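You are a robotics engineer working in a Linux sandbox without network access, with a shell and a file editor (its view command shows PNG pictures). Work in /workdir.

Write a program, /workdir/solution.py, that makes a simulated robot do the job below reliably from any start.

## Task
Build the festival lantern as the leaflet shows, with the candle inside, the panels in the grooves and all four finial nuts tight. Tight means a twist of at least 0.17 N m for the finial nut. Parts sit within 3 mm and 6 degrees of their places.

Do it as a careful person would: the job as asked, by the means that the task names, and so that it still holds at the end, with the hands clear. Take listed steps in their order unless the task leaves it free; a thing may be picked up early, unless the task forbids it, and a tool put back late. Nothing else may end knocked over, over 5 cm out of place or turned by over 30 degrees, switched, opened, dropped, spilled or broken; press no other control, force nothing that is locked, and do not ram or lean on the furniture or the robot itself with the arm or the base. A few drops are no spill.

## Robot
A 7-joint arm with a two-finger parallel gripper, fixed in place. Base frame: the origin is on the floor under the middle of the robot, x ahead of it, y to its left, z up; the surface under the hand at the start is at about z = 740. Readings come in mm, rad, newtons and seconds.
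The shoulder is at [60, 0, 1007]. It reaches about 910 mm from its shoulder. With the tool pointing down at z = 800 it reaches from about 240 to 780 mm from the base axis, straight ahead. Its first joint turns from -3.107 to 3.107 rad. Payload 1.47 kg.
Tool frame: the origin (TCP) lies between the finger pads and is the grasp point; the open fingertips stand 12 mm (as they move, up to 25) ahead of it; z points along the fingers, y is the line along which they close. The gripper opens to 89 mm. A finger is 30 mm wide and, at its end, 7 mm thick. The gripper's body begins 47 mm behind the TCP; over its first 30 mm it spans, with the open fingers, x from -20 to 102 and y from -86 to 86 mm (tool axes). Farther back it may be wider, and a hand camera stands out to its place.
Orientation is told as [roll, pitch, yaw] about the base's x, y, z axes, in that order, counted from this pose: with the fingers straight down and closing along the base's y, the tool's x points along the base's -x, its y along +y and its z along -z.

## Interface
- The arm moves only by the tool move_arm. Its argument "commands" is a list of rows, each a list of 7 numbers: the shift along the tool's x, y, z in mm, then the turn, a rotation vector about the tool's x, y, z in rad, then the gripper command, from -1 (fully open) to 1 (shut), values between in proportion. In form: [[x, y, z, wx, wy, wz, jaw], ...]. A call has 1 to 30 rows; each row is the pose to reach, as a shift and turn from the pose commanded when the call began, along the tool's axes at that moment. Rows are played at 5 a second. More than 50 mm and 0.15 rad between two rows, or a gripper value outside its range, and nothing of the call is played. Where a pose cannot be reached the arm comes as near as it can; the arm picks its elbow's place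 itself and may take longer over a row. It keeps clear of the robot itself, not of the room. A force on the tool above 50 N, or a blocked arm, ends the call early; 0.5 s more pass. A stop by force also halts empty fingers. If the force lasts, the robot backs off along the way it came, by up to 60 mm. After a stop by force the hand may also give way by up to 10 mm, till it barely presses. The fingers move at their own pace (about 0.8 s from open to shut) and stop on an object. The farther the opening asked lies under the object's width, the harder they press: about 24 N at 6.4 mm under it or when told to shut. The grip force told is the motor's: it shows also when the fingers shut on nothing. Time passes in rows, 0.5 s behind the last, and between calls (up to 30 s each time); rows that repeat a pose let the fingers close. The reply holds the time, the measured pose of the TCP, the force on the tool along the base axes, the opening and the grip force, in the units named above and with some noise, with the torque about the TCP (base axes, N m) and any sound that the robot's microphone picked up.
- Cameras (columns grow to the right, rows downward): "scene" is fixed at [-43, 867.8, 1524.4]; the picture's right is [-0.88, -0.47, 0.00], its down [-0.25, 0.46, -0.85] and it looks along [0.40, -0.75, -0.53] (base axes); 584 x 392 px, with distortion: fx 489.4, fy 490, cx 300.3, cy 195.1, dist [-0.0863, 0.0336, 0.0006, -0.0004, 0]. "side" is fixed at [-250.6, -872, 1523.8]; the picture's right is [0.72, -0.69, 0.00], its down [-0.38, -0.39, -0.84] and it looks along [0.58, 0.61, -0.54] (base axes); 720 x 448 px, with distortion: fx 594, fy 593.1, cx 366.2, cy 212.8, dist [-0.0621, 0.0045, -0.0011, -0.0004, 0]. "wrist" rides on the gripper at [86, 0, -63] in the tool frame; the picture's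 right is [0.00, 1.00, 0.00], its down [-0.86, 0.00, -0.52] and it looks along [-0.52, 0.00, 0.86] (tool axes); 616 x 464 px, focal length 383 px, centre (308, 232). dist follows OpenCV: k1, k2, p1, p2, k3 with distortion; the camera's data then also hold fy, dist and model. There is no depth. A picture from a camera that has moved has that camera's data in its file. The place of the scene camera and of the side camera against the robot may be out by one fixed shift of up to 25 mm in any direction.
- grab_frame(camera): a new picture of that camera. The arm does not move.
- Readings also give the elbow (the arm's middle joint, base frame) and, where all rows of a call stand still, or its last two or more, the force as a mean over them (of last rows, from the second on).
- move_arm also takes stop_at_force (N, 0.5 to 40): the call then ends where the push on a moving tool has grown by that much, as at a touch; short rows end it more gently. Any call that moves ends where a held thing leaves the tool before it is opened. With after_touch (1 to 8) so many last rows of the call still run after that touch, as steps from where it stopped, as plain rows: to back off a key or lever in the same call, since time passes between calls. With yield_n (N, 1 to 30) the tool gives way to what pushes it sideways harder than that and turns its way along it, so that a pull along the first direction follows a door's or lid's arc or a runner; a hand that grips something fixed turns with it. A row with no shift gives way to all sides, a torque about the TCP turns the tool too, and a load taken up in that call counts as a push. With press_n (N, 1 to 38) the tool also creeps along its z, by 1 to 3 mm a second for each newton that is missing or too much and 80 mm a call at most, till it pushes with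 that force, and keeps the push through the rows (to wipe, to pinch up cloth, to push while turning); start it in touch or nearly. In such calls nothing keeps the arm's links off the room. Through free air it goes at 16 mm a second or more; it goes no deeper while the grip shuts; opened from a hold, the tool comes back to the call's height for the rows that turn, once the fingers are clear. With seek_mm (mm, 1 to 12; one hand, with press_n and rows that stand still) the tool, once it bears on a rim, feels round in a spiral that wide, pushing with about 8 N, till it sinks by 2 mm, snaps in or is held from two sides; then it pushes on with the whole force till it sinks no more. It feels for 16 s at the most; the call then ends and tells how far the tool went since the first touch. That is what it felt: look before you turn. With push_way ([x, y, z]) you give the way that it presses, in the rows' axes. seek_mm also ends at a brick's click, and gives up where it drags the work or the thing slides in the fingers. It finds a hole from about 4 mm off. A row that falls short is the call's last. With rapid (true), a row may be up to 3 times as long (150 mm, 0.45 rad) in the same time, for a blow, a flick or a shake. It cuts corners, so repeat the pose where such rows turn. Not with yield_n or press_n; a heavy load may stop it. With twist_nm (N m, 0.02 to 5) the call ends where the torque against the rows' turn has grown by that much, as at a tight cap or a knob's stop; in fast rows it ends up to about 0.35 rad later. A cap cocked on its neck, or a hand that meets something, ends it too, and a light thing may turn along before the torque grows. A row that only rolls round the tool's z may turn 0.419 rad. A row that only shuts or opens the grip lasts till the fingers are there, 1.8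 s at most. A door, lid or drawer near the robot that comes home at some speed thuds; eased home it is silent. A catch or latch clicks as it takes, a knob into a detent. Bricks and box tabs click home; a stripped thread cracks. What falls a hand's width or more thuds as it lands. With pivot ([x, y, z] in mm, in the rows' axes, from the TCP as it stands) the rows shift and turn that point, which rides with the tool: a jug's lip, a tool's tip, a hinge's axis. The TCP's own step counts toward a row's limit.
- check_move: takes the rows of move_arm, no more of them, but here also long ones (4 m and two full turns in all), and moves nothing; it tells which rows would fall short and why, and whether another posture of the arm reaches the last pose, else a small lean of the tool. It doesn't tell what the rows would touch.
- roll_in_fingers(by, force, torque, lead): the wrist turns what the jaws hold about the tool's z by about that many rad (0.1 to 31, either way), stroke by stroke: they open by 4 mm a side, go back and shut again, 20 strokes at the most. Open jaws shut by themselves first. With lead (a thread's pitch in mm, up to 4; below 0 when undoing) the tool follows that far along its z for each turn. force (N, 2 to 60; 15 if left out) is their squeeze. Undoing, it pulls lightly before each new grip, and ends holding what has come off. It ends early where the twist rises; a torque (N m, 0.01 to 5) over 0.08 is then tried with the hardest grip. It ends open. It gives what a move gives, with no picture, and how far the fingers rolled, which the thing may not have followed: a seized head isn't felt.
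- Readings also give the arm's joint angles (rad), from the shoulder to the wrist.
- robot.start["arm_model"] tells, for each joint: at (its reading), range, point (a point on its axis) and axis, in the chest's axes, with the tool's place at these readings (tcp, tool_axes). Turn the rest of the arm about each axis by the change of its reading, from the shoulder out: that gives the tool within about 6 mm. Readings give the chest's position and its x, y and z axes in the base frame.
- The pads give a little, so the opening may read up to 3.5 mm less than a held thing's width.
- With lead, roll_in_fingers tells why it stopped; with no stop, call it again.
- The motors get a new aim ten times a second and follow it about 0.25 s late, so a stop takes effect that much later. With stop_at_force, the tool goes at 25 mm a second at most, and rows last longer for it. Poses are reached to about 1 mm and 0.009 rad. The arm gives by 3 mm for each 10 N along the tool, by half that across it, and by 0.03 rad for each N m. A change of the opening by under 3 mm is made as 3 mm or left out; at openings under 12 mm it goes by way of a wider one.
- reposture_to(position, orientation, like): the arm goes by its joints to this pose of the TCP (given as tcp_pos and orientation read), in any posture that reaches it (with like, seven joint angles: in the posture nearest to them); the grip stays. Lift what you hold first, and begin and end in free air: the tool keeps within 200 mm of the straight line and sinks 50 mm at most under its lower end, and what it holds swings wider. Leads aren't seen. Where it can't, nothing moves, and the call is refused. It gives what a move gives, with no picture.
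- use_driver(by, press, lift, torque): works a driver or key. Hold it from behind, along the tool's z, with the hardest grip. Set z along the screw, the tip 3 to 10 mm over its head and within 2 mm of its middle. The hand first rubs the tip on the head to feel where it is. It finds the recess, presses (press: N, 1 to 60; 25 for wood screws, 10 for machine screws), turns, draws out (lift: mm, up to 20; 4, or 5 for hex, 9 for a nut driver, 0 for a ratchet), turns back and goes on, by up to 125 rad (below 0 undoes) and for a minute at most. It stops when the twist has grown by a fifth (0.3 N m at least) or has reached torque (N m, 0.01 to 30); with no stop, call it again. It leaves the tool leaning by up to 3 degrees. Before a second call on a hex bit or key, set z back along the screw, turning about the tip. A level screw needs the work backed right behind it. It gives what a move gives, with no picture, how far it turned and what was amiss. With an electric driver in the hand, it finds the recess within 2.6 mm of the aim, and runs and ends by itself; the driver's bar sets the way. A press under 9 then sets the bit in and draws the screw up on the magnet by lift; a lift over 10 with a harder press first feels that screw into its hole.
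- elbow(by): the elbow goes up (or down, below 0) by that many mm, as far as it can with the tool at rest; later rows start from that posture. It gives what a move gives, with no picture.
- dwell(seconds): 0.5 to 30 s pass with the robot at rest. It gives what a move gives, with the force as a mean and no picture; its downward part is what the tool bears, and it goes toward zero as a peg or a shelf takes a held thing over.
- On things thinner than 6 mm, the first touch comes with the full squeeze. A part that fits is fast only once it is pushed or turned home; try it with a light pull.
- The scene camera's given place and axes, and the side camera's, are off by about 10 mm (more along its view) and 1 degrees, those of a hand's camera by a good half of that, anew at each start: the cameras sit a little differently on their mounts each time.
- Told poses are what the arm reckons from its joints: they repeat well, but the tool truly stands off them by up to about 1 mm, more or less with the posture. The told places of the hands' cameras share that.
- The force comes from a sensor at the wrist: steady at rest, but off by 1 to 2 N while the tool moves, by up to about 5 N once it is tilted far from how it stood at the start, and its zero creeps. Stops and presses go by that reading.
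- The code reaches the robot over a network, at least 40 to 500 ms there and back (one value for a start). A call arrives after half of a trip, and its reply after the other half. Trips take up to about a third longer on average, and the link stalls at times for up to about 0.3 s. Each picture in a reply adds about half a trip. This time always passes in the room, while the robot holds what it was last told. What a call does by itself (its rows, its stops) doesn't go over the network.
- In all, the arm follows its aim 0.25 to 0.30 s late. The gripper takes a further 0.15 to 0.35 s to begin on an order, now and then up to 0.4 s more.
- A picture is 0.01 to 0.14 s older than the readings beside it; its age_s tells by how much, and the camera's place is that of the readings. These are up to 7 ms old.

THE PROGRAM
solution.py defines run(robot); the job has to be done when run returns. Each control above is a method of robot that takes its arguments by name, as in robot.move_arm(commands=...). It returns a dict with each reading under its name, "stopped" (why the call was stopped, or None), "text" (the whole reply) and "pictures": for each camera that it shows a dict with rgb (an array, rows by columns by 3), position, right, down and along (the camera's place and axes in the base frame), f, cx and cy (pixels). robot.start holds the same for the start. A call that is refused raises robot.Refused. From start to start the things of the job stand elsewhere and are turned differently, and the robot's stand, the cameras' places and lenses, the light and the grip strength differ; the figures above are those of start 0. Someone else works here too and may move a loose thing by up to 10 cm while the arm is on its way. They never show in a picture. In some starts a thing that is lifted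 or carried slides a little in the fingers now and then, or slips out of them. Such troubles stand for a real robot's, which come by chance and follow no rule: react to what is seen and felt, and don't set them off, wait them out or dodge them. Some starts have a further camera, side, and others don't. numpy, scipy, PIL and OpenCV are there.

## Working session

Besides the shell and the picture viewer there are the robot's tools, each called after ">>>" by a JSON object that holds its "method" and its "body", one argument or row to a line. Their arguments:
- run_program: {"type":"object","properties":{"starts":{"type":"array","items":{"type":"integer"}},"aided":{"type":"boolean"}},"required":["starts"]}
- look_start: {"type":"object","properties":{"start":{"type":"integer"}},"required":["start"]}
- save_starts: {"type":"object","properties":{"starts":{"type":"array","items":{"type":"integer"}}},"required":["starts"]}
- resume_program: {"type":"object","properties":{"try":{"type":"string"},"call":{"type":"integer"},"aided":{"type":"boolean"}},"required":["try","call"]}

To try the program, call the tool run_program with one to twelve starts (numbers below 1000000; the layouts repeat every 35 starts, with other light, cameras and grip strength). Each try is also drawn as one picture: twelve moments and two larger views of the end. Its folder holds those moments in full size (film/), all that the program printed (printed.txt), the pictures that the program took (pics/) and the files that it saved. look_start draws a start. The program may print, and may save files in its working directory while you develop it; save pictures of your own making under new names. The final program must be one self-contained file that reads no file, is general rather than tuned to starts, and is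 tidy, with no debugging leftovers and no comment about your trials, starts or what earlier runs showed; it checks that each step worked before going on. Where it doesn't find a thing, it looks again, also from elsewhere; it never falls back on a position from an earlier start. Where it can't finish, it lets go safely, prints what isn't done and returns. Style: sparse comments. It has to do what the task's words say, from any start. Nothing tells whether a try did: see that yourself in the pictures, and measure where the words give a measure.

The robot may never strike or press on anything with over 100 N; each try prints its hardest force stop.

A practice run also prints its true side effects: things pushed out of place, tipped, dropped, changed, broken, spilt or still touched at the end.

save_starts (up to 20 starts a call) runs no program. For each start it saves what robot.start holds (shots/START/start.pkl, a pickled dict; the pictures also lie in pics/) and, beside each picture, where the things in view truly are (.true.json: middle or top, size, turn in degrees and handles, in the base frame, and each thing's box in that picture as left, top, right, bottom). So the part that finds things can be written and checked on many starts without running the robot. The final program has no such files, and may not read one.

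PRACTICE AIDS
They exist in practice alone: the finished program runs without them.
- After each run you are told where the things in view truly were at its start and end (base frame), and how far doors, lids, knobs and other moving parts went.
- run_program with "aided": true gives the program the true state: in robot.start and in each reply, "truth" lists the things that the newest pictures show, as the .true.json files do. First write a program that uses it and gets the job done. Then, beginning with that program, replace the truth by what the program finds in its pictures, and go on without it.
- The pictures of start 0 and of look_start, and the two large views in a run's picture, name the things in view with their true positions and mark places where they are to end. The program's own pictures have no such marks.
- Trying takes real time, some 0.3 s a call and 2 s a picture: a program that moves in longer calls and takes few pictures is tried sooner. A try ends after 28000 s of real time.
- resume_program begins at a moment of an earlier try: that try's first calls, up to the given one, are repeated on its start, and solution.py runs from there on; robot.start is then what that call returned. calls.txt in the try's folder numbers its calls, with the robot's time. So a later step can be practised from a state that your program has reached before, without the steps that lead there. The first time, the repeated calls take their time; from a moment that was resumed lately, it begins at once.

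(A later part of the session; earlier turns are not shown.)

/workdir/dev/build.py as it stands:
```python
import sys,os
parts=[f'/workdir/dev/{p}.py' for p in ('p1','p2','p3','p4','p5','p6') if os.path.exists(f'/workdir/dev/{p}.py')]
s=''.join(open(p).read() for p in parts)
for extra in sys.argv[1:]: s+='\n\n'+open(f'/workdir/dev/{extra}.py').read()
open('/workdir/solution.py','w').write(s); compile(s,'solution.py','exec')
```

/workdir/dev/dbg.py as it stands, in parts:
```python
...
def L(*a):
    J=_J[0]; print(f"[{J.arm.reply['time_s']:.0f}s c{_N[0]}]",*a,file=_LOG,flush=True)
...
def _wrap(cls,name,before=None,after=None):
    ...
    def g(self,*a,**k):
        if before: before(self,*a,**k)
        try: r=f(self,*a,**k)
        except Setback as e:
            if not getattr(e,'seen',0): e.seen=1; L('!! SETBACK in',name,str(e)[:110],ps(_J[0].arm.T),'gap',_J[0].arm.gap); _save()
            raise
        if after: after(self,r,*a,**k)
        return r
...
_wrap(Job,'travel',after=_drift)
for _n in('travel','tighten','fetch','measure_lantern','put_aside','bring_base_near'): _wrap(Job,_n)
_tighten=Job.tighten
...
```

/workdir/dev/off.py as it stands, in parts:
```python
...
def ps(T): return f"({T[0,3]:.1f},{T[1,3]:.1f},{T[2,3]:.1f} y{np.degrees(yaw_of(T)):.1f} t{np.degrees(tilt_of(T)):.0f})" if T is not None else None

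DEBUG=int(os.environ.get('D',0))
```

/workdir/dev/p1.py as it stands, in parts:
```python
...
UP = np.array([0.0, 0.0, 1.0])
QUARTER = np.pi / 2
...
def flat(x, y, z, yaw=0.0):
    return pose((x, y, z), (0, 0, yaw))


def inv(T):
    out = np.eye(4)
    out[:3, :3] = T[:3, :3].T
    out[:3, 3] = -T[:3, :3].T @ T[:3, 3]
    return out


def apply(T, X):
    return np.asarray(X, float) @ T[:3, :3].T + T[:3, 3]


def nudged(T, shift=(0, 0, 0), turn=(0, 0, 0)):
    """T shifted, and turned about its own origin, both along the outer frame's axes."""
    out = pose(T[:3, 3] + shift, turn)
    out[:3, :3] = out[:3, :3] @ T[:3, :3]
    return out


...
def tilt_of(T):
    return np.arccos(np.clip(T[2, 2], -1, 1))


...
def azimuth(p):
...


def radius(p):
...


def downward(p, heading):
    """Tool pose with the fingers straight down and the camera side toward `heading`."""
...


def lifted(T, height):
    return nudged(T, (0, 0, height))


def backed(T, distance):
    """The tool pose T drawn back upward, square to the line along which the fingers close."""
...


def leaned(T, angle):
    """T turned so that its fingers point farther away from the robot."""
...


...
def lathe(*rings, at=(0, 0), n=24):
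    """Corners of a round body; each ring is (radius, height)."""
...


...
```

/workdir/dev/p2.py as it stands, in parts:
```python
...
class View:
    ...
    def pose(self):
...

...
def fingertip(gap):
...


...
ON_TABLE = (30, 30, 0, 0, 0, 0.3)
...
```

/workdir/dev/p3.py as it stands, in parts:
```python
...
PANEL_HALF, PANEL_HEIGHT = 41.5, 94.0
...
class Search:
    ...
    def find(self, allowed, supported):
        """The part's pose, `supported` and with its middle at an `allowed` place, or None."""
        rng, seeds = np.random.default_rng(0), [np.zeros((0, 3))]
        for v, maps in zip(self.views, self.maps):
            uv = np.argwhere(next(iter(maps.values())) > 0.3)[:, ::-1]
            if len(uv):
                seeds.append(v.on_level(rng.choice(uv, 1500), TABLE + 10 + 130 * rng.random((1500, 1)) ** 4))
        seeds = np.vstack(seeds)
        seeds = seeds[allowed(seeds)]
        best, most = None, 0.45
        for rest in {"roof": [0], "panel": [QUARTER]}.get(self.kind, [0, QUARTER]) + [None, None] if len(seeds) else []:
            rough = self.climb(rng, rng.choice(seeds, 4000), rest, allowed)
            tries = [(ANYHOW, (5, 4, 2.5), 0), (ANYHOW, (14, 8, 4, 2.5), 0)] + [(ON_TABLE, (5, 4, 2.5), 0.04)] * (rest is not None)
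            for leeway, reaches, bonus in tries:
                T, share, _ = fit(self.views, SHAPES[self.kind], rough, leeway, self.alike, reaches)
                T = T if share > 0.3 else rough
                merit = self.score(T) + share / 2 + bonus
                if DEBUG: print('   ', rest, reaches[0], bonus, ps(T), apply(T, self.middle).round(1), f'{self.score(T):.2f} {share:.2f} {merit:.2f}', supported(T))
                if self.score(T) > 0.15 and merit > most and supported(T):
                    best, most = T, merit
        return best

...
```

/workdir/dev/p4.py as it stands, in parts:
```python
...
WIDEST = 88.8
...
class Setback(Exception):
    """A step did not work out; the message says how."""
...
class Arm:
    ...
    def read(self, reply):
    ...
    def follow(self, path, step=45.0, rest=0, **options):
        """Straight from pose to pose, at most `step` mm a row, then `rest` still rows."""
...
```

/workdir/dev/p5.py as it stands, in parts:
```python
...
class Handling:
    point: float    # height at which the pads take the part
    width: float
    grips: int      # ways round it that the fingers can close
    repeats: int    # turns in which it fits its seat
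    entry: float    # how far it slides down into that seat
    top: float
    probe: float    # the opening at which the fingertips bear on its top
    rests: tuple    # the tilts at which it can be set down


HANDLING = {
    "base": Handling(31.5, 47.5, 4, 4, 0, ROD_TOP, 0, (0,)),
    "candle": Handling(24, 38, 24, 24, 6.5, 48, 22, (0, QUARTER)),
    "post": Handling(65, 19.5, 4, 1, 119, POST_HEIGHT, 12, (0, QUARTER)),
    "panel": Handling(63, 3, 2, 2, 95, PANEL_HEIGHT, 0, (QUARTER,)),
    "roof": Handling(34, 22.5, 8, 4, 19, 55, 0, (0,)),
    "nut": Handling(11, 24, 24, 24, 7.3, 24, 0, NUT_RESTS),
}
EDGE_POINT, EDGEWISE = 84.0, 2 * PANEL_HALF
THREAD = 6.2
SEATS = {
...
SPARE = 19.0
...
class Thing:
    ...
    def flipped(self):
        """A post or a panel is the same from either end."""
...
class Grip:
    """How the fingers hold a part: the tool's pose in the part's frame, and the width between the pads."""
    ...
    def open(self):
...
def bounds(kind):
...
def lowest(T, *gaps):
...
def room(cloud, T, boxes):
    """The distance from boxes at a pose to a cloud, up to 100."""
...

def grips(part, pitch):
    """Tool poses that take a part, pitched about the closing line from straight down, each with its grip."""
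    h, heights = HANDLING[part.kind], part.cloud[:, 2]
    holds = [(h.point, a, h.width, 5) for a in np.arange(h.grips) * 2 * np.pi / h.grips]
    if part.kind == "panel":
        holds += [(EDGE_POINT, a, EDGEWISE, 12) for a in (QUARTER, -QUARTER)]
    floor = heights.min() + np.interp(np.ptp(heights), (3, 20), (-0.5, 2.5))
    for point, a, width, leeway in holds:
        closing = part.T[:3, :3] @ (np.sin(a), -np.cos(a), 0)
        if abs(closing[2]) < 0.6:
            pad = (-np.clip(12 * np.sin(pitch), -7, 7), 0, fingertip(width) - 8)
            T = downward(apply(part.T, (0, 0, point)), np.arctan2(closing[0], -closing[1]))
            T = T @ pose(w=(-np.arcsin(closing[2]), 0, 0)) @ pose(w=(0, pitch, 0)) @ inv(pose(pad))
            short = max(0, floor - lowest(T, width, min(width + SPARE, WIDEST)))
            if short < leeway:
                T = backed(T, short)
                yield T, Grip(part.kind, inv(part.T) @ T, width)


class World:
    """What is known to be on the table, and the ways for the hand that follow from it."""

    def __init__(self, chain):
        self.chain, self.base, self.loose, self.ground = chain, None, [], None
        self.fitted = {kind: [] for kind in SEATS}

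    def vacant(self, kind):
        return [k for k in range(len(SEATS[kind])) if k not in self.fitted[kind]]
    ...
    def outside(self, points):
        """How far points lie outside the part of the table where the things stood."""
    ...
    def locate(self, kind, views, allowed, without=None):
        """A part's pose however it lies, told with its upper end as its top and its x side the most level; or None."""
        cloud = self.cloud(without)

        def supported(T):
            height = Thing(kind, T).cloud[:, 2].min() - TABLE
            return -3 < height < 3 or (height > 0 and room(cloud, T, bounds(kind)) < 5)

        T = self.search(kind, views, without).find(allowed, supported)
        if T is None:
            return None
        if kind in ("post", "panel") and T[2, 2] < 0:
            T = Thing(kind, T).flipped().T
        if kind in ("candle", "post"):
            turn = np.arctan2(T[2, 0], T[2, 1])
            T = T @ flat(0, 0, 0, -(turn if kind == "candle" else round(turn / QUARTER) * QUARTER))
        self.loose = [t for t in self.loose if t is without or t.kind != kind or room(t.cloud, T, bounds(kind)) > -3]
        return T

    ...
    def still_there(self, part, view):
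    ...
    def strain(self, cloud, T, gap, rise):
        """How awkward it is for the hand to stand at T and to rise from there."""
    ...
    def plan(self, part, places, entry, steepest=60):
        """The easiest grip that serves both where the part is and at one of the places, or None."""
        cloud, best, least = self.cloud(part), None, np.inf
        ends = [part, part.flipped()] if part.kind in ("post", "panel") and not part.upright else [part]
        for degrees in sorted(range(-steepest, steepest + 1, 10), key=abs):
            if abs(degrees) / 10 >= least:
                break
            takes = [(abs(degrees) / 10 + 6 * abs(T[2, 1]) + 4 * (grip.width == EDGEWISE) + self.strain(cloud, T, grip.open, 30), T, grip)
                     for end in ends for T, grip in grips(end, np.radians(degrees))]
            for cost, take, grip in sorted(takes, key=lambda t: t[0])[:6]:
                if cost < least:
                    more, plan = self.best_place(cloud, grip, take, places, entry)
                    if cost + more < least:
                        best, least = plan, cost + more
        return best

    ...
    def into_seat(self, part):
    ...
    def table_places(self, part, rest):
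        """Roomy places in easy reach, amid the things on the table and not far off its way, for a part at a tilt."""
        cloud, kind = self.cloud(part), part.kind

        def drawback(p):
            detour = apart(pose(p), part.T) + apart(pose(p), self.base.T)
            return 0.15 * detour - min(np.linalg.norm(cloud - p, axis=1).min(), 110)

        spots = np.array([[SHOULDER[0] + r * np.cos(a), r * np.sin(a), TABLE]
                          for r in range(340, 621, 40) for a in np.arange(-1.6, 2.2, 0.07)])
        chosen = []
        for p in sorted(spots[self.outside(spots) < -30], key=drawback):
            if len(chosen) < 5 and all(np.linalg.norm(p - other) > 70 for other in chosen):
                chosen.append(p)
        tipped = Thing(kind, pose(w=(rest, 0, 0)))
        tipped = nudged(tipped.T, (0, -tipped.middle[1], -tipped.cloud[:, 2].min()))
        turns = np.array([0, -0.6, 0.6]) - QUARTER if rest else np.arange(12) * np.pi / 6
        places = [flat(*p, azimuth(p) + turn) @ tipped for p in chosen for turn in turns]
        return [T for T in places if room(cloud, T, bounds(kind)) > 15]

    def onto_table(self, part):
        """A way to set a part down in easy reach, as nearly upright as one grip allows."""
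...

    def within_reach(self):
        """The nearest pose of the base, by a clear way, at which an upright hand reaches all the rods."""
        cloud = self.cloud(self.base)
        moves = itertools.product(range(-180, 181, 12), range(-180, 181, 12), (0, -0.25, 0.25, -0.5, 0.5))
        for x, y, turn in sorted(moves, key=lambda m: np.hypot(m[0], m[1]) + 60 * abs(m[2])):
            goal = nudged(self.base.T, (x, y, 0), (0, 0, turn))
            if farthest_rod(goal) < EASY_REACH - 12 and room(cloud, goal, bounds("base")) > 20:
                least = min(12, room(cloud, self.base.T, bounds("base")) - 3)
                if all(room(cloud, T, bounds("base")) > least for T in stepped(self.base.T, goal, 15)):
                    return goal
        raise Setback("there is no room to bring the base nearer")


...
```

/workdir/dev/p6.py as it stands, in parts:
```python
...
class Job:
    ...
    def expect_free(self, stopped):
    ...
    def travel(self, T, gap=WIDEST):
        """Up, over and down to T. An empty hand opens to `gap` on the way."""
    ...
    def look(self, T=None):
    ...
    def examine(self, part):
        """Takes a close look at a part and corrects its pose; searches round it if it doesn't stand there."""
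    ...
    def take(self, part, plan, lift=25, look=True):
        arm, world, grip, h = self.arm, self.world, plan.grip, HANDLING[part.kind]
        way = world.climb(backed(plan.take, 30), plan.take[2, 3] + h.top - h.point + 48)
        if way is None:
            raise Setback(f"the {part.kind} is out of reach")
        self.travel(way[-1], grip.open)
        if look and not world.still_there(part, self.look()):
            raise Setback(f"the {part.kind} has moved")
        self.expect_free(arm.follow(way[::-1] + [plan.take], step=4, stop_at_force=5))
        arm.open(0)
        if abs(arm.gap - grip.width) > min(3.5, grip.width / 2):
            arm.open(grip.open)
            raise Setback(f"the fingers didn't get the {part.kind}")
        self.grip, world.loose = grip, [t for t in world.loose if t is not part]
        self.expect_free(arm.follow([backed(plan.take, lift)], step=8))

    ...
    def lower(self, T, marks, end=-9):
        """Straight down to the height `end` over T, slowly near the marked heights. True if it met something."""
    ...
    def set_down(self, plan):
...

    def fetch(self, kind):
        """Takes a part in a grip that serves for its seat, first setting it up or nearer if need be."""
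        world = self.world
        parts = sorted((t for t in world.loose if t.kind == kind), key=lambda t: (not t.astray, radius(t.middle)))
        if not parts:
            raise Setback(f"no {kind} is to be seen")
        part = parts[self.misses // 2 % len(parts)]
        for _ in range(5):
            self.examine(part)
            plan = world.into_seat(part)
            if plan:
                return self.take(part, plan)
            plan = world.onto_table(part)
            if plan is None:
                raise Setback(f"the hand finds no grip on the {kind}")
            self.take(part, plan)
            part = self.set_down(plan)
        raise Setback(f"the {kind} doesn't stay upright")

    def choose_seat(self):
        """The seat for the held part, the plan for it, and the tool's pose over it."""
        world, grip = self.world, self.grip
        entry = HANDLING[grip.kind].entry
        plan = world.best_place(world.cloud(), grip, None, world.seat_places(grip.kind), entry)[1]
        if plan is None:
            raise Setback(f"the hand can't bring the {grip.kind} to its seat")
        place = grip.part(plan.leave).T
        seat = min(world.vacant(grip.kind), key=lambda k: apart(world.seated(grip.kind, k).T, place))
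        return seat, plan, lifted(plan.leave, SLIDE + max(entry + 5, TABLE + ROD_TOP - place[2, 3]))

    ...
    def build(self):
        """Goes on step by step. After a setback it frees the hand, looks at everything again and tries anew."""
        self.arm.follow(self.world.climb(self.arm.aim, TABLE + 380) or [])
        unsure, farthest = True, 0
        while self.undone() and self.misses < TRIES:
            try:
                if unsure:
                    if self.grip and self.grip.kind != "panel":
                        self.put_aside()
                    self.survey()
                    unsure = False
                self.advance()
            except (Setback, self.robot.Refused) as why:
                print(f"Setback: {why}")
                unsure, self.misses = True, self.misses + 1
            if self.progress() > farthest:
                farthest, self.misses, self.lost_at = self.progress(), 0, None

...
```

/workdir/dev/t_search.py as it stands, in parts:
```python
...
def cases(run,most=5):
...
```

```bash
cd /workdir && cat dev/x9.py | head -50; python3 - <<'EOF'
p='dev/p3.py'; s=open(p).read()
s='\n'.join(l for l in s.split('\n') if 'if DEBUG' not in l)
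s=s.replace("[(ON_TABLE, (5, 4, 2.5), 0.04)]","[(ON_TABLE, (5, 4, 2.5), 0.06)]")
open(p,'w').write(s)

p='dev/p5.py'; s=open(p).read()
def rep(a,b):
    global s
    assert s.count(a)==1,a
    s=s.replace(a,b)
rep('''-(turn if kind == "candle" else round(turn / QUARTER) * QUARTER))''','''-(turn if kind == "candle" or abs(T[2, 2]) < 0.1 else round(turn / QUARTER) * QUARTER))''')
rep('''    rests: tuple    # the tilts at which it can be set down
''','''    rests: tuple    # the tilts at which it can be set down; None is about as it lies
''')
rep('''6.5, 48, 22, (0, QUARTER)),''','''6.5, 48, 22, (0, QUARTER, None)),''')
rep('''POST_HEIGHT, 12, (0, QUARTER)),''','''POST_HEIGHT, 12, (0, QUARTER, None)),''')
rep('''PANEL_HEIGHT, 0, (QUARTER,)),''','''PANEL_HEIGHT, 0, (QUARTER, None)),''')
rep('''19, 55, 0, (0,)),''','''19, 55, 0, (0, None)),''')
rep('''EDGE_POINT, EDGEWISE = 84.0, 2 * PANEL_HALF
''','''EDGEWISE = 2 * PANEL_HALF
# Further points at which the pads may take a fallen part.
MAKESHIFT = {"post": [(0, 0, 50), (0, 0, 85)], "panel": [(x, 0, z) for x in (-27, 0, 27) for z in (47, 80)]}
''')
old=s[s.index("def grips(part, pitch):"):s.index("class World:")]
rep(old,'''def grips(part, pitch, fallen):
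    """Ways to take a part, pitched about the closing line from straight down: a drawback, the tool's pose and the grip."""
    h, heights = HANDLING[part.kind], part.cloud[:, 2]
    points = [(0, 0, h.point)] + MAKESHIFT.get(part.kind, []) * fallen
    holds = [(3 * (k > 0), point, a, h.width, 5) for k, point in enumerate(points) for a in np.arange(h.grips) * 2 * np.pi / h.grips]
    if part.kind == "panel":
        holds += [(4 + (84 - z) / 6, (0, 0, z), a, EDGEWISE, 12) for z in [84] + [70, 55] * fallen for a in (QUARTER, -QUARTER)]
    floor = heights.min() + np.interp(np.ptp(heights), (3, 20), (-0.5, 2.5))
    for drawback, point, a, width, leeway in holds:
        closing = part.T[:3, :3] @ (np.sin(a), -np.cos(a), 0)
        if abs(closing[2]) < 0.75:
            pad = (-np.clip(12 * np.sin(pitch), -7, 7), 0, fingertip(width) - 8)
            T = downward(apply(part.T, point), np.arctan2(closing[0], -closing[1]))
            T = T @ pose(w=(-np.arcsin(closing[2]), 0, 0)) @ pose(w=(0, pitch, 0)) @ inv(pose(pad))
            short = max(0, floor - lowest(T, width, min(width + SPARE, WIDEST)))
            if short < leeway:
                T = backed(T, short)
                yield drawback + 6 * (abs(pitch) + abs(closing[2])), T, Grip(part.kind, inv(part.T) @ T, width)


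''')
old=s[s.index("        ends = [part, part.flipped()]"):s.index("            for cost, take, grip in sorted(takes")]
rep(old,'''        fallen = not part.upright
        ends = [part, part.flipped()] if part.kind in ("post", "panel") and fallen else [part]
        for pitch in np.radians(sorted(range(-steepest, steepest + 1, 10), key=abs)):
            takes = [(drawback + self.strain(cloud, T, grip.open, 30), T, grip)
                     for end in ends for drawback, T, grip in grips(end, pitch, fallen) if drawback < least]
''')
old=s[s.index("        tipped = Thing(kind, pose(w=(rest, 0, 0)))"):s.index("        places = [flat(*p, azimuth(p) + turn)")]
rep(old,'''        tipped = Thing(kind, part.T if rest is None else pose(w=(rest, 0, 0)))
        if rest is None and kind == "panel" and abs(part.T[2, 1]) < 0.5:
            # Let go at a slant, a panel falls flat.
            axis = np.cross(part.T[:3, 1], UP)
            tipped.T = nudged(part.T, turn=axis * (np.copysign(0.55, part.T[2, 1]) - part.T[2, 1]))
        tipped = nudged(tipped.T, (*-tipped.middle[:2], -tipped.cloud[:, 2].min()))
        turns = np.array([0, -0.6, 0.6]) - QUARTER if rest else np.arange(12) * np.pi / 6
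''')
rep('''    def within_reach(self):''','''    def way_out(self, part, choice):
        """Where the shut fingertips can bear on a part, and a shift that drags it into the open."""
        cloud, own, middle = self.cloud(part), part.cloud, part.middle
        top = own[np.linalg.norm(own[:, :2] - middle[:2], axis=1) < 10, 2].max()
        touches = [leaned(downward([*middle[:2], top], azimuth(middle) + k * np.pi / 4), lean) @ pose((0, 0, -fingertip(0)))
                   for lean in (0, 0.3, 0.6) for k in range(-3, 4)]
        shares = np.linspace(0, 1, 6)

        def drawback(shift):
            rooms = np.array([room(cloud, nudged(part.T, t * shift + 4 * UP), bounds(part.kind)) for t in shares[1:]])
            awkward = max(0, abs(radius(middle + shift) - 480) - 150) + max(0, self.outside(middle + shift))
            return 30 * (rooms < 1.5).sum() - min(rooms[-1], 35) + 0.3 * awkward + 0.05 * np.linalg.norm(shift)

        for shift in sorted(lathe((50, 0), (88, 0), n=12), key=drawback)[choice:]:
            for T in touches:
                if all(self.strain(cloud, nudged(T, t * shift), 0, 30) < 5 for t in shares):
                    return T, shift
        raise Setback(f"the hand can't get at the {part.kind}")

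    def within_reach(self):''')
open(p,'w').write(s)

p='dev/p6.py'; s=open(p).read()
old=s[s.index("    def fetch(self, kind):"):s.index("    def choose_seat(self):")]
rep(old,'''    def drag(self, part, choice):
        """Draws a part that offers no grip into the open, under the shut fingertips."""
        arm = self.arm
        T, shift = self.world.way_out(part, choice)
        self.travel(lifted(T, 20), 0)
        if not self.lower(T, (0,)):
            raise Setback(f"the {part.kind} isn't under the fingertips")
        arm.follow([nudged(arm.aim, shift)], step=3, press_n=4, push_way=(-arm.aim[2, :3]).tolist())
        arm.aim, part.T = arm.T, nudged(part.T, shift)
        self.expect_free(arm.follow([lifted(arm.aim, 25)], step=10))

    def fetch(self, kind):
        """Takes a part in a grip that serves for its seat, first setting it up, nearer or freer if need be."""
        world = self.world
        parts = sorted((t for t in world.loose if t.kind == kind), key=lambda t: (not t.astray, radius(t.middle)))
        if not parts:
            raise Setback(f"no {kind} is to be seen")
        first = self.misses // 2 % len(parts)
        parts = parts[first:] + parts[:first]
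        for turn in range(6):
            for part in parts:
                self.examine(part)
                plan = world.into_seat(part)
                if plan:
                    return self.take(part, plan)
                plan = world.onto_table(part)
                if plan:
                    self.take(part, plan)
                    parts = [self.set_down(plan)]
                    break
            else:
                parts = [max(parts, key=lambda t: t.astray)]
                self.drag(parts[0], turn + self.misses // 2)
        raise Setback(f"the hand gets no good grip on the {kind}")

''')
rep('''        if look and not world.still_there(part, self.look()):''','''        if look and self.misses < 4 and not world.still_there(part, self.look()):''')
open(p,'w').write(s)
EOF
cat > dev/t_grip.py <<'EOF'
exec(open('/workdir/dev/t_search.py').read().split("if __name__")[0])
for run in sys.argv[1:]:
    done=[]
    for n,kind,views,W,q in cases(run):
        c=np.array(q['centre'])
        if any(np.linalg.norm(c-d)<5 for d in done): continue
        T=W.locate(kind,views,(lambda X:np.linalg.norm(X-c-[8,8,0],axis=1)<100))
        if T is None: continue
        done.append(c); P=Thing(kind,T,True); W.loose.append(P); t=time.time()
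        d=lambda p:p and f"w{p.grip.width:.0f} take t{180-np.degrees(tilt_of(p.take)):.0f} at{apply(p.grip.tool,(0,0,17)).round(0)} leave t{180-np.degrees(tilt_of(p.leave)):.0f} e{p.early:.0f} rest{np.degrees(tilt_of(p.grip.part(p.leave).T)):.0f}"
        try: T,sh=W.way_out(P,0); dr=f"t{180-np.degrees(tilt_of(T)):.0f} {sh.round(0)}"
        except Setback: dr=None
        print(run[:3],run[9:],n,kind,ps(P.T),'SEAT',d(W.into_seat(P)),'TABLE',d(W.onto_table(P)),'DRAG',dr,f'{time.time()-t:.0f}s',flush=True)
EOF
(timeout 550 python3 dev/t_grip.py 020_start0 020_start6 022_start4 > /tmp/a.txt 2>&1 &) ; timeout 550 python3 dev/t_grip.py 023_start3 023_start12 > /tmp/b.txt 2>&1; sleep 5; cat /tmp/a.txt /tmp/b.txt
```

```text
def _drag_test(J):
    W,A=J.world,J.arm
    A.follow(W.climb(A.aim,TABLE+380)); J.survey()
    kind='panel' if START==0 else 'post'
    part=min((t for t in W.loose if t.kind==kind),key=lambda t:radius(t.middle)); J.examine(part)
    P=W.plan(part,[p@pose(w=(0.5,0,0)) for p in W.table_places(part,0)],0) if kind=='panel' else W.plan(part,W.table_places(part,QUARTER),0)
    J.take(part,P); part=J.set_down(P)
    def where():
        views=[J.look(T) for T in W.all_round(part.middle,170)]
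        part.T=W.locate(kind,views,lambda X:np.linalg.norm(X-part.middle,axis=1)<120,part); return part.middle
    for press,turn in ((4,0),(8,QUARTER),(8,np.pi)):
        m=where(); a=yaw_of(part.T)+turn
        T=downward([m[0],m[1],part.cloud[:,2].max()+fingertip(0)],a if abs(wrap(a-azimuth(m)))<QUARTER else a+np.pi)
        J.travel(lifted(T,25),0); J.lower(T,(0,),-12)
        r=A.follow([nudged(A.aim,(25*np.cos(a),25*np.sin(a),0))],step=3,press_n=press); L('DRAG',press,25*np.cos(a),25*np.sin(a),r,A.p,A.force); A.aim=A.T
        A.follow([lifted(A.aim,25)])
    where()
def run(robot):
    robot=_Counted(robot); J=Job(robot)
    try: _drag_test(J)
    except Exception: print(traceback.format_exc()[-600:]); L(traceback.format_exc())
    _save()
020 0 25 panel (425.4,-148.6,741.6 y151.7 t81) SEAT w83 take t20 at[ 0.  7. 75.] leave t61 e55 rest0 TABLE w83 take t0 at[ 0. -8. 56.] leave t9 e8 rest90 DRAG t0 [-76.  44.   0.] 5s
020 6 25 panel (647.2,220.1,741.5 y-149.5 t90) SEAT w83 take t30 at[ 0.  3. 73.] leave t60 e56 rest0 TABLE w83 take t0 at[-0. -5. 84.] leave t0 e2 rest90 DRAG t0 [25. 43.  0.] 2s
022 4 33 post (297.9,539.1,749.8 y-90.3 t90) SEAT None TABLE w20 take t30 at[ 0. -7. 60.] leave t60 e2 rest0 DRAG t0 [ 0. 50.  0.] 3s
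022 4 52 post (253.9,435.0,749.8 y-63.5 t90) SEAT None TABLE None DRAG t0 [ -0. -50.   0.] 6s
023 3 43 post (301.7,-82.3,740.0 y-94.2 t0) SEAT w20 take t0 at[ 0.  0. 65.] leave t0 e0 rest0 TABLE w20 take t0 at[ 0.  0. 65.] leave t0 e0 rest0 DRAG t0 [ -0. -88.   0.] 1s
023 3 80 post (459.2,-17.5,740.0 y-89.1 t0) SEAT w20 take t10 at[ 2. -0. 65.] leave t10 e0 rest0 TABLE w20 take t0 at[ 0.  0. 65.] leave t0 e0 rest0 DRAG t0 [43. 25.  0.] 1s
023 3 98 panel (515.1,-299.5,794.5 y36.8 t90) SEAT None TABLE w3 take t6 at[-27.   0.  80.] leave t31 e0 rest90 DRAG None 15s
023 12 47 post (125.4,434.6,752.1 y63.7 t0) SEAT w20 take t0 at[ 0. -0. 65.] leave t0 e0 rest0 TABLE w20 take t0 at[ 0. -0. 65.] leave t0 e0 rest0 DRAG t0 [88.  0.  0.] 1s
023 12 124 post (243.3,499.9,750.8 y16.7 t87) SEAT None TABLE w20 take t30 at[ 0. -5. 60.] leave t63 e0 rest0 DRAG t0 [-44. -76.   0.] 3s
023 12 151 panel (540.3,310.7,748.7 y143.7 t90) SEAT None TABLE None DRAG t0 [ 0. 88.  0.] 2s
023 12 215 panel (491.9,230.4,749.6 y140.9 t90) SEAT None TABLE None DRAG t0 [ 0. 88.  0.] 1s
```

```bash
cd /workdir
python3 - <<'EOF'
p='/workdir/dev/p6.py'; s=open(p).read()
s=s.replace('''            except (Setback, self.robot.Refused) as why:
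                print(f"Setback: {why}")''','''            except Exception as why:
                print(f"Setback: {why}")''')
open(p,'w').write(s)
p='/workdir/dev/dbg.py'; s=open(p).read()
s=s.replace('''        except Setback as e:
            if not getattr(e,'seen',0): e.seen=1; L(''','''        except Exception as e:
            if not getattr(e,'seen',0) and not isinstance(e,Setback): L(traceback.format_exc())
            if not getattr(e,'seen',0): e.seen=1; L(''')
s=s.replace("for _n in('travel',","_wrap(Job,'drag',after=lambda s,r,p,c:L('dragged',p.kind,c,p.middle,s.arm.p))\nfor _n in('advance','survey','travel',")
open(p,'w').write(s)
EOF
cat > dev/c1.py <<'EOF'
NOSCREW=True
DROPS={7:{('panel',0):[.12],('panel',1):[.25],('panel',2):[.35],('panel',3):[.18],('roof',0):[.3],('nut',0):[.3],('nut',1):[.7],('nut',3):[.9]},
       14:{('post',0):[.15],('panel',0):[.3],('panel',1):[.15],('panel',3):[.4],('roof',0):[.6],('nut',0):[.15],('nut',1):[.5],('nut',2):[1]}}
EOF
python3 dev/build.py dbg c1
```

```text
(no output)
```

>>> {"method": "run_program", "body": {
  "starts": [7,14],
  "aided": true
}}

```text
start 7: the program ran to its end; ended at 5612 s after 3031 calls; force stops 0; side effects: none; picture: runs/025_start7/film.png
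truly, at the start (base frame, mm): lantern base middle [448.0, 401.0, 810.0], turned 56.0 degrees; electric candle middle [255.0, 368.0, 774.0], turned 68.0 degrees; lantern roof middle [311.0, 574.0, 767.0], turned 39.0 degrees; grooved post middle [154.0, 535.0, 802.0], turned -65.0 degrees; grooved post middle [183.0, 472.0, 802.0], turned 25.0 degrees; grooved post middle [91.0, 506.0, 802.0], turned 115.0 degrees; grooved post middle [120.0, 442.0, 802.0], turned -155.0 degrees; lantern panel middle [518.0, 239.0, 799.0], turned -52.0 degrees; lantern panel middle [557.0, 270.0, 799.0], turned -52.0 degrees; lantern panel middle [596.0, 301.0, 799.0], turned -52.0 degrees; lantern panel middle [635.0, 332.0, 799.0], turned -52.0 degrees; finial nut middle [757.0, 182.0, 752.0], turned 108.0 degrees; finial nut middle [716.0, 99.0, 752.0], turned -40.0 degrees; finial nut middle [350.0, 267.0, 752.0], turned 179.0 degrees; finial nut middle [621.0, 180.0, 752.0], turned 177.0 degrees; post holder middle [137.0, 489.0, 755.0], turned -65.0 degrees
truly, at the end (base frame, mm): lantern base middle [448.0, 401.0, 810.0], turned 56.0 degrees; electric candle middle [449.0, 401.0, 796.0], turned 64.0 degrees; lantern roof middle [311.0, 574.0, 767.0], turned 39.0 degrees; grooved post middle [382.0, 388.0, 812.0], turned -33.0 degrees; grooved post middle [436.0, 468.0, 812.0], turned -124.0 degrees; grooved post middle [461.0, 334.0, 812.0], turned 54.0 degrees; grooved post middle [515.0, 414.0, 812.0], turned 146.0 degrees; lantern panel middle [266.0, 368.0, 741.0], turned 151.0 degrees; lantern panel middle [409.0, 428.0, 814.0], turned 56.0 degrees; lantern panel middle [421.0, 362.0, 814.0], turned -34.0 degrees; lantern panel middle [488.0, 374.0, 814.0],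 turned 56.0 degrees; finial nut middle [757.0, 182.0, 752.0], turned 108.0 degrees; finial nut middle [716.0, 99.0, 752.0], turned -40.0 degrees; finial nut middle [350.0, 267.0, 752.0], turned 179.0 degrees; finial nut middle [621.0, 180.0, 752.0], turned 177.0 degrees; post holder middle [137.0, 489.0, 755.0], turned -65.0 degrees
Setback: the panel has left the fingers
Setback: the hand gets no good grip on the panel
Setback: the hand gets no good grip on the panel
Setback: the hand gets no good grip on the panel
Setback: the panel has left the fingers
Setback: the hand gets no good grip on the panel
Setback: the hand gets no good grip on the panel
Setback: the hand gets no good grip on the panel
Setback: the panel has left the fingers
Setback: the hand gets no good grip on the panel
Setback: the hand gets no good grip on the panel
Setback: the hand gets no good grip on the panel
Setback: the hand gets no good grip on the panel
Setback: the hand gets no good grip on the panel
Setback: the hand gets no good grip on the panel
Setback: the hand gets no good grip on the panel
Setback: the hand gets no good grip on the panel
Setback: the hand gets no good grip on the panel
Not done: 1 x panel to be fitted, 1 x roof to be fitted, 4 x nut to be fitted, 4 x nut to be tightened
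END {'candle': 1, 'post': 4, 'panel': 3, 'roof': 0, 'nut': 0} tight 0 5612s real 6667s cpu 500

start 14: the program ran to its end; ended at 3007 s after 1441 calls; force stops 0; side effects: none; picture: runs/025_start14/film.png
truly, at the start (base frame, mm): lantern base middle [484.0, 375.0, 810.0], turned -121.0 degrees; electric candle middle [534.0, 228.0, 774.0], turned -143.0 degrees; lantern roof middle [434.0, 717.0, 767.0], turned -145.0 degrees; grooved post middle [214.0, 625.0, 802.0], turned -27.0 degrees; grooved post middle [277.0, 593.0, 802.0], turned 63.0 degrees; grooved post middle [183.0, 562.0, 802.0], turned 153.0 degrees; grooved post middle [246.0, 531.0, 802.0], turned -117.0 degrees; lantern panel middle [631.0, 200.0, 799.0], turned -46.0 degrees; lantern panel middle [667.0, 235.0, 799.0], turned -46.0 degrees; lantern panel middle [703.0, 270.0, 799.0], turned -46.0 degrees; lantern panel middle [739.0, 305.0, 799.0], turned -46.0 degrees; finial nut middle [474.0, 154.0, 752.0], turned -41.0 degrees; finial nut middle [769.0, 89.0, 752.0], turned -153.0 degrees; finial nut middle [530.0, 118.0, 752.0], turned -4.0 degrees; finial nut middle [686.0, 76.0, 764.0], turned -147.0 degrees; post holder middle [230.0, 578.0, 755.0], turned -27.0 degrees
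truly, at the end (base frame, mm): lantern base middle [484.0, 375.0, 810.0], turned -121.0 degrees; electric candle middle [484.0, 376.0, 796.0], turned 49.0 degrees; lantern roof middle [434.0, 717.0, 767.0], turned -145.0 degrees; grooved post middle [419.0, 358.0, 812.0], turned -30.0 degrees; grooved post middle [468.0, 441.0, 812.0], turned -121.0 degrees; grooved post middle [501.0, 310.0, 812.0], turned 60.0 degrees; grooved post middle [550.0, 392.0, 812.0], turned 149.0 degrees; lantern panel middle [509.0, 417.0, 814.0], turned 149.0 degrees; lantern panel middle [443.0, 401.0, 814.0], turned 59.0 degrees; lantern panel middle [526.0, 351.0, 814.0], turned 59.0 degrees; lantern panel middle [334.0, 419.0, 741.0], turned 113.0 degrees; finial nut middle [474.0, 154.0, 752.0], turned -42.0 degrees; finial nut middle [769.0, 89.0, 752.0], turned -153.0 degrees; finial nut middle [530.0, 118.0, 752.0], turned -5.0 degrees; finial nut middle [686.0, 76.0, 764.0], turned -147.0 degrees; post holder middle [230.0, 578.0, 755.0], turned -27.0 degrees
Setback: the candle has moved
Setback: the post has left the fingers
Setback: the panel has left the fingers
Setback: the panel isn't where it was
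Setback: the panel has left the fingers
Setback: the hand gets no good grip on the panel
Setback: the panel has left the fingers
Setback: the hand gets no good grip on the panel
Setback: the hand gets no good grip on the panel
Setback: the panel has left the fingers
Setback: the hand gets no good grip on the panel
Setback: the panel has left the fingers
Not done: 1 x panel to be fitted, 1 x roof to be fitted, 4 x nut to be fitted, 4 x nut to be tightened
END {'candle': 1, 'post': 4, 'panel': 3, 'roof': 0, 'nut': 0} tight 0 3007s real 3434s cpu 296
```

```bash
cd /workdir; grep -v -E "recheck|  lantern|  lower|locate" runs/025_start7/log.txt | sed -E 's/ TRUE/ T/; s/ (leaflet|post rack|nut board|panel rack)\([-0-9,]*\)//g' | cut -c1-190 | awk '/DROP/{f=1} f' | head -48
```

```text
[314s c166] DROP ('panel', 0) 0.12 [498.8 244.5 842. ]
[318s c169] !! SETBACK in advance the panel has left the fingers (498.9,244.4,874.6 y-43.9 t180) gap 17.8
[358s c204] survey 45 base (448.0,399.7,740.0 y55.7 t0) roof(311,573) panel(637,331) panel(558,270) nut(620,177) nut(353,267) nut(752,180) nut(710,99) panel*(424,206) panel*(597,302)
[384s c216] examine 49 panel (423.0,205.3,740.6 y-53.5 t72) [458.9 231.9 755.1] T [460.0, 233.0, 755.0] y-53.0 t72
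[401s c222] take panel (431.4,211.6,758.7 y36.6 t170) leave (401.0,186.3,755.5 y28.6 t172) early 2 gap 82.9 grip 26.9
[411s c227] set down (469.8,223.9,741.5 y-61.4 t90)
[427s c240] examine 54 panel (469.1,222.8,741.5 y-61.6 t90) [427.8 200.4 741.5] T [429.0, 202.0, 741.0] y-62.0 t90
[444s c246] take panel (395.3,182.7,753.6 y28.4 t180) leave (396.1,183.6,753.6 y28.6 t180) early 2 gap 83.3 grip 27.7
[452s c251] set down (469.8,223.9,741.5 y-61.4 t90)
[468s c264] examine 59 panel (470.6,223.1,741.5 y-61.8 t90) [429.2 200.9 741.5] T [430.0, 202.0, 741.0] y-62.0 t90
[485s c270] take panel (396.6,183.4,753.6 y28.2 t180) leave (396.1,183.6,753.6 y28.6 t180) early 2 gap 83.3 grip 27.9
[493s c275] set down (469.8,223.9,741.5 y-61.4 t90)
[508s c288] examine 64 panel (470.3,223.2,741.5 y-61.5 t90) [429.  200.8 741.5] T [430.0, 202.0, 741.0] y-61.0 t90
[525s c294] take panel (396.5,183.1,753.6 y28.5 t180) leave (396.1,183.6,753.6 y28.6 t180) early 2 gap 82.9 grip 27.3
[533s c299] set down (469.8,223.9,741.5 y-61.4 t90)
[549s c312] examine 69 panel (388.0,179.2,741.5 y-61.4 t90) [429.2 201.7 741.5] T [430.0, 203.0, 741.0] y-61.0 t90
[566s c318] take panel (396.8,184.0,753.6 y28.6 t180) leave (396.1,183.6,753.6 y28.6 t180) early 2 gap 83.3 grip 28.0
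[574s c323] set down (469.8,223.9,741.5 y-61.4 t90)
[590s c336] examine 74 panel (471.8,224.0,741.5 y118.3 t90) [430.4 201.8 741.5] T [430.0, 202.0, 741.0] y-62.0 t90
[607s c342] take panel (463.8,219.8,756.0 y28.3 t170) leave (231.3,349.5,756.0 y-153.6 t170) early 2 gap 82.9 grip 26.8
[618s c345]   drift [-0.38, 0.01, 0.38, 0.0, -0.08, -0.01, 0.06] [117.9, 73.1, 1289.9]
[624s c348] set down (307.4,387.3,741.5 y-63.6 t90)
[624s c348] !! SETBACK in fetch the hand gets no good grip on the panel (230.9,349.1,777.3 y-153.8 t170) gap 88.9
[668s c382] survey 86 base (448.0,399.7,740.0 y55.7 t0) roof(311,573) panel(634,331) panel(595,300) panel(555,270) nut(620,177) nut(752,180) nut(353,267) nut(710,99) panel*(308,387)
[681s c388] examine 88 panel (557.2,269.4,752.0 y128.5 t0) [557.2 269.4 799. ] T [558.0, 271.0, 799.0] y-51.0 t3
[695s c395] take panel (557.2,269.4,831.5 y-51.5 t180) leave (408.3,426.7,846.5 y55.7 t180) early 0 gap 2.8 grip 24.7
[702s c397]   drift [-0.24, 0.01, 0.27, 0.0, -0.08, -0.0, 0.06] [152.1, 87.2, 1276.0]
[715s c401] in -0.5 bias [0.3 0.6 0. ]
[736s c416] examine 94 panel (224.1,346.0,741.5 y116.1 t90) [266.3 366.7 741.5] T [266.0, 367.0, 741.0] y116.0 t90
[751s c422] take panel (300.5,383.4,756.0 y-153.9 t170) leave (246.8,333.3,756.0 y60.7 t170) early 2 gap 82.9 grip 27.5
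[769s c428] set down (288.3,407.4,741.5 y-29.3 t90)
[786s c441] examine 99 panel (242.5,325.5,741.5 y151.0 t90) [265.3 366.6 741.5] T [265.0, 367.0, 741.0] y-29.0 t90
[802s c447] take panel (283.3,399.0,753.6 y61.0 t180) leave (232.2,350.0,753.6 y-153.6 t180) early 2 gap 82.9 grip 27.7
[820s c453] set down (307.4,387.3,741.5 y-63.6 t90)
[839s c466] examine 104 panel (223.8,345.8,741.5 y116.2 t90) [265.9 366.5 741.5] T [266.0, 367.0, 741.0] y116.0 t90
[854s c472] take panel (300.0,383.2,756.0 y-153.8 t170) leave (246.8,333.3,756.0 y60.7 t170) early 2 gap 82.9 grip 27.1
[872s c478] set down (288.3,407.4,741.5 y-29.3 t90)
[888s c491] examine 109 panel (242.2,325.6,741.5 y150.5 t90) [265.3 366.5 741.5] T [265.0, 367.0, 741.0] y-29.0 t90
[904s c497] take panel (283.5,398.7,753.6 y60.5 t180) leave (232.2,350.0,753.6 y-153.6 t180) early 2 gap 83.3 grip 27.5
[923s c503] set down (307.4,387.3,741.5 y-63.6 t90)
[942s c516] examine 114 panel (306.7,385.7,741.5 y-64.1 t90) [264.4 365.2 741.5] T [266.0, 367.0, 741.0] y116.0 t90
[960s c522] take panel (231.2,349.0,753.6 y25.9 t180) leave (247.2,334.1,753.6 y60.7 t180) early 2 gap 83.3 grip 27.6
[970s c527] set down (288.3,407.4,741.5 y-29.3 t90)
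[986s c540] examine 119 panel (243.1,326.6,741.5 y150.2 t90) [266.4 367.4 741.5] T [266.0, 368.0, 741.0] y150.0 t90
[1002s c546] take panel (284.8,399.5,753.6 y60.2 t180) leave (232.2,350.0,753.6 y-153.6 t180) early 2 gap 83.3 grip 27.4
[1014s c549]   drift [-0.44, 0.01, 0.43, 0.0, -0.06, 0.0, 0.05] [101.0, 61.2, 1295.0]
[1020s c552] set down (307.4,387.3,741.5 y-63.6 t90)
[1020s c552] !! SETBACK in fetch the hand gets no good grip on the panel (231.8,349.6,775.0 y-153.6 t180) gap 88.9
```

```bash
cd /workdir
cat dev/t_plan.py; grep -E "SETBACK|DROP" runs/025_start14/log.txt | cut -c1-150; grep -v -E "recheck|  lantern|  lower|locate" runs/025_start14/log.txt | sed -E 's/ TRUE/ T/; s/ (leaflet|post rack|nut board|panel rack)\([-0-9,]*\)//g' | cut -c1-170 | tail -12
```

```text
exec(open('/workdir/dev/off.py').read())
import time
def world(s):
    st=pickle.load(open(f'/workdir/shots/{s}/start.pkl','rb')); W=World(Chain(st))
    W.base=Thing('base',tru(s,'lantern base')[0])
    for k,n in (('candle','electric candle'),('post','grooved post'),('panel','lantern panel'),('roof','lantern roof'),('nut','finial nut')):
        for T in tru(s,n):
            if k=='nut':
                x=[x for x in ALL[s] if x['name']==n and np.hypot(x['centre'][0]-T[0,3],x['centre'][1]-T[1,3])<3][0]
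                if x['tilt']>20:
                    t=min(NUT_RESTS,key=lambda r:abs(r-np.radians(x['tilt'])))
                    T=flat(T[0,3],T[1,3],TABLE,np.radians(x['yaw'])+QUARTER)@pose(w=(t,0,0)); T=nudged(T,[*(np.array(x['centre'][:2])-apply(T,(0,0,12))[:2]),TABLE-Thing('nut',T).cloud[:,2].min()])
            W.loose.append(Thing(k,T))
    for k,r in (('post','post rack'),('panel','panel rack')):
        P=[t.T for t in W.loose if t.kind==k]; c=np.mean([T[:3,3] for T in P],0)
        W.loose.append(Thing(r,flat(c[0],c[1],TABLE,yaw_of(P[0]))))
    for T in tru(s,'finial holder'): W.loose.append(Thing('nut board',T))
    W.ground=ConvexHull(W.cloud()[:,:2]).equations
    return W
ang=lambda T: np.degrees(np.arccos(np.clip(-T[2,2],-1,1)))
def bring(W,part,out):
    kind=part.kind
    for _ in range(5):
        P=W.into_seat(part); seat=bool(P)
        if not P: P=W.onto_table(part)
        if not P: out.append(f'{kind} NONE r{radius(part.middle):.0f} t{np.degrees(tilt_of(part.T)):.0f}'); break
        h=HANDLING[kind]
        if W.climb(backed(P.take,30),P.take[2,3]+h.top-h.point+48) is None: out.append('NOCLIMB')
        W.loose.remove(part); place=P.grip.part(P.leave)
        try:
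            A=backed(P.take,25); t1=time.time(); R=W.route(A,W.chain.joints(A),lifted(P.leave,SLIDE+max(h.entry+5,TABLE+ROD_TOP-place.T[2,3]) if seat else 40),(P.grip.width,)*2,P.grip)
            if os.environ.get('V'): print(kind,f'{time.time()-t1:.1f}s',[int(P.grip.part(T).cloud[:,2].min()-TABLE) for T in R[1]])
        except Setback: out.append('NOROUTE '+kind)
        if seat:
            if ang(P.take)>1 or P.early: out.append(f'{kind} p{ang(P.take):.0f}/{ang(P.leave):.0f} w{P.grip.width:.0f} e{P.early:.0f}')
            return min(W.vacant(kind),key=lambda k:apart(W.seated(kind,k).T,place.T))
        out.append(f'{kind} ferry r{radius(part.middle):.0f} t{np.degrees(tilt_of(part.T)):.0f}->{np.degrees(tilt_of(place.T)):.0f} p{ang(P.take):.0f}/{ang(P.leave):.0f}'); part=place; W.loose.append(part)
    W.loose.remove(part); return W.vacant(kind)[0]
def near(W,out):
    if farthest_rod(W.base.T)>EASY_REACH:
        try:
            goal=W.within_reach(); P=W.plan(W.base,[goal],0,20)
            out.append(f'drag {apart(goal,W.base.T):.0f}/{np.degrees(yaw_of(inv(goal)@W.base.T)):.0f} '+(f'p{ang(P.take):.0f}' if P else 'NONE')); W.base.T=goal
        except Setback as e: out.append('DRAG FAIL')
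if __name__=='__main__':
  for s in map(int,sys.argv[1:]):
    W=world(s); t0=time.time(); out=[]; near(W,out)
    for kind in SEATS:
        while W.vacant(kind):
            part=min((t for t in W.loose if t.kind==kind),key=lambda t:radius(t.middle))
            k=bring(W,part,out); W.fitted[kind].append(k)
    print(s,f'{time.time()-t0:.0f}s',out,flush=True)
[78s c44] !! SETBACK in take the candle has moved (533.9,227.8,852.2 y44.8 t180) gap 56.8
[214s c116] DROP ('post', 0) 0.15 [245.4 531.1 862.6]
[220s c119] !! SETBACK in advance the post has left the fingers (245.4,531.1,894.3 y64.8 t180) gap 34.8
[512s c261] DROP ('panel', 0) 0.3 [507.2 193.5 827.3]
[517s c264] !! SETBACK in advance the panel has left the fingers (506.8,193.5,860.7 y-15.6 t180) gap 18.1
[684s c352] !! SETBACK in examine the panel isn't where it was (629.8,199.6,939.0 y156.6 t180) gap 88.7
[767s c399] DROP ('panel', 1) 0.15 [650.6 256.4 844.2]
[878s c450] DROP ('panel', 3) 0.4 [610.5 203.8 847.3]
[884s c453] !! SETBACK in advance the panel has left the fingers (611.4,204.7,890.6 y49.9 t170) gap 88.7
[1266s c635] !! SETBACK in fetch the hand gets no good grip on the panel (335.0,379.6,781.6 y-88.6 t140) gap 88.7
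[1552s c764] !! SETBACK in travel the panel has left the fingers (436.7,535.1,791.2 y22.9 t140) gap 88.7
[1954s c947] !! SETBACK in fetch the hand gets no good grip on the panel (335.1,379.7,781.5 y-88.6 t140) gap 88.7
[2334s c1122] !! SETBACK in fetch the hand gets no good grip on the panel (335.2,379.7,781.6 y-88.8 t140) gap 88.7
[2472s c1189] !! SETBACK in travel the panel has left the fingers (365.6,504.3,796.0 y22.5 t180) gap 88.7
[2849s c1364] !! SETBACK in fetch the hand gets no good grip on the panel (334.7,379.5,781.4 y-88.7 t140) gap 88.7
[3004s c1440] !! SETBACK in travel the panel has left the fingers (301.3,404.8,785.6 y22.4 t180) gap 88.7
[2832s c1358] take panel (436.1,534.2,760.0 y22.7 t140) leave (335.1,379.6,760.0 y-88.9 t140) early 2 gap 82.8 grip 28.0
[2849s c1364] set down (333.4,465.0,741.5 y1.1 t90)
[2849s c1364] !! SETBACK in fetch the hand gets no good grip on the panel (334.7,379.5,781.4 y-88.7 t140) gap 88.7
[2901s c1398] survey 317 base (484.3,375.6,740.0 y59.2 t0) roof(434,717) nut(686,75) nut(767,90) nut(530,120) nut(473,156) panel*(335,373)
[2928s c1410] examine 321 panel (335.0,372.4,741.5 y-178.4 t90) [333.7 419.4 741.5] T [334.0, 418.0, 741.0] y2.0 t90
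[2945s c1415] take panel (332.7,456.4,753.6 y91.6 t180) leave (300.1,403.9,753.6 y-157.7 t180) early 2 gap 82.8 grip 27.3
[2954s c1417]   drift [-0.39, 0.02, 0.39, -0.0, -0.19, 0.01, 0.14] [154.9, 95.9, 1272.0]
[2961s c1420] set down (377.8,435.9,741.5 y-67.7 t90)
[2982s c1433] examine 325 panel (291.4,400.8,741.5 y-67.7 t90) [334.9 418.7 741.5] T [336.0, 419.0, 741.0] y112.0 t90
[3000s c1438] take panel (300.7,404.6,753.6 y22.3 t180) leave (357.9,454.0,753.6 y56.7 t180) early 2 gap 82.8 grip 0.1
[3002s c1439] stop: stopped in row 1: the held thing left the tool; the commanded pose is now the measured one
[3004s c1440] !! SETBACK in travel the panel has left the fingers (301.3,404.8,785.6 y22.4 t180) gap 88.7
```

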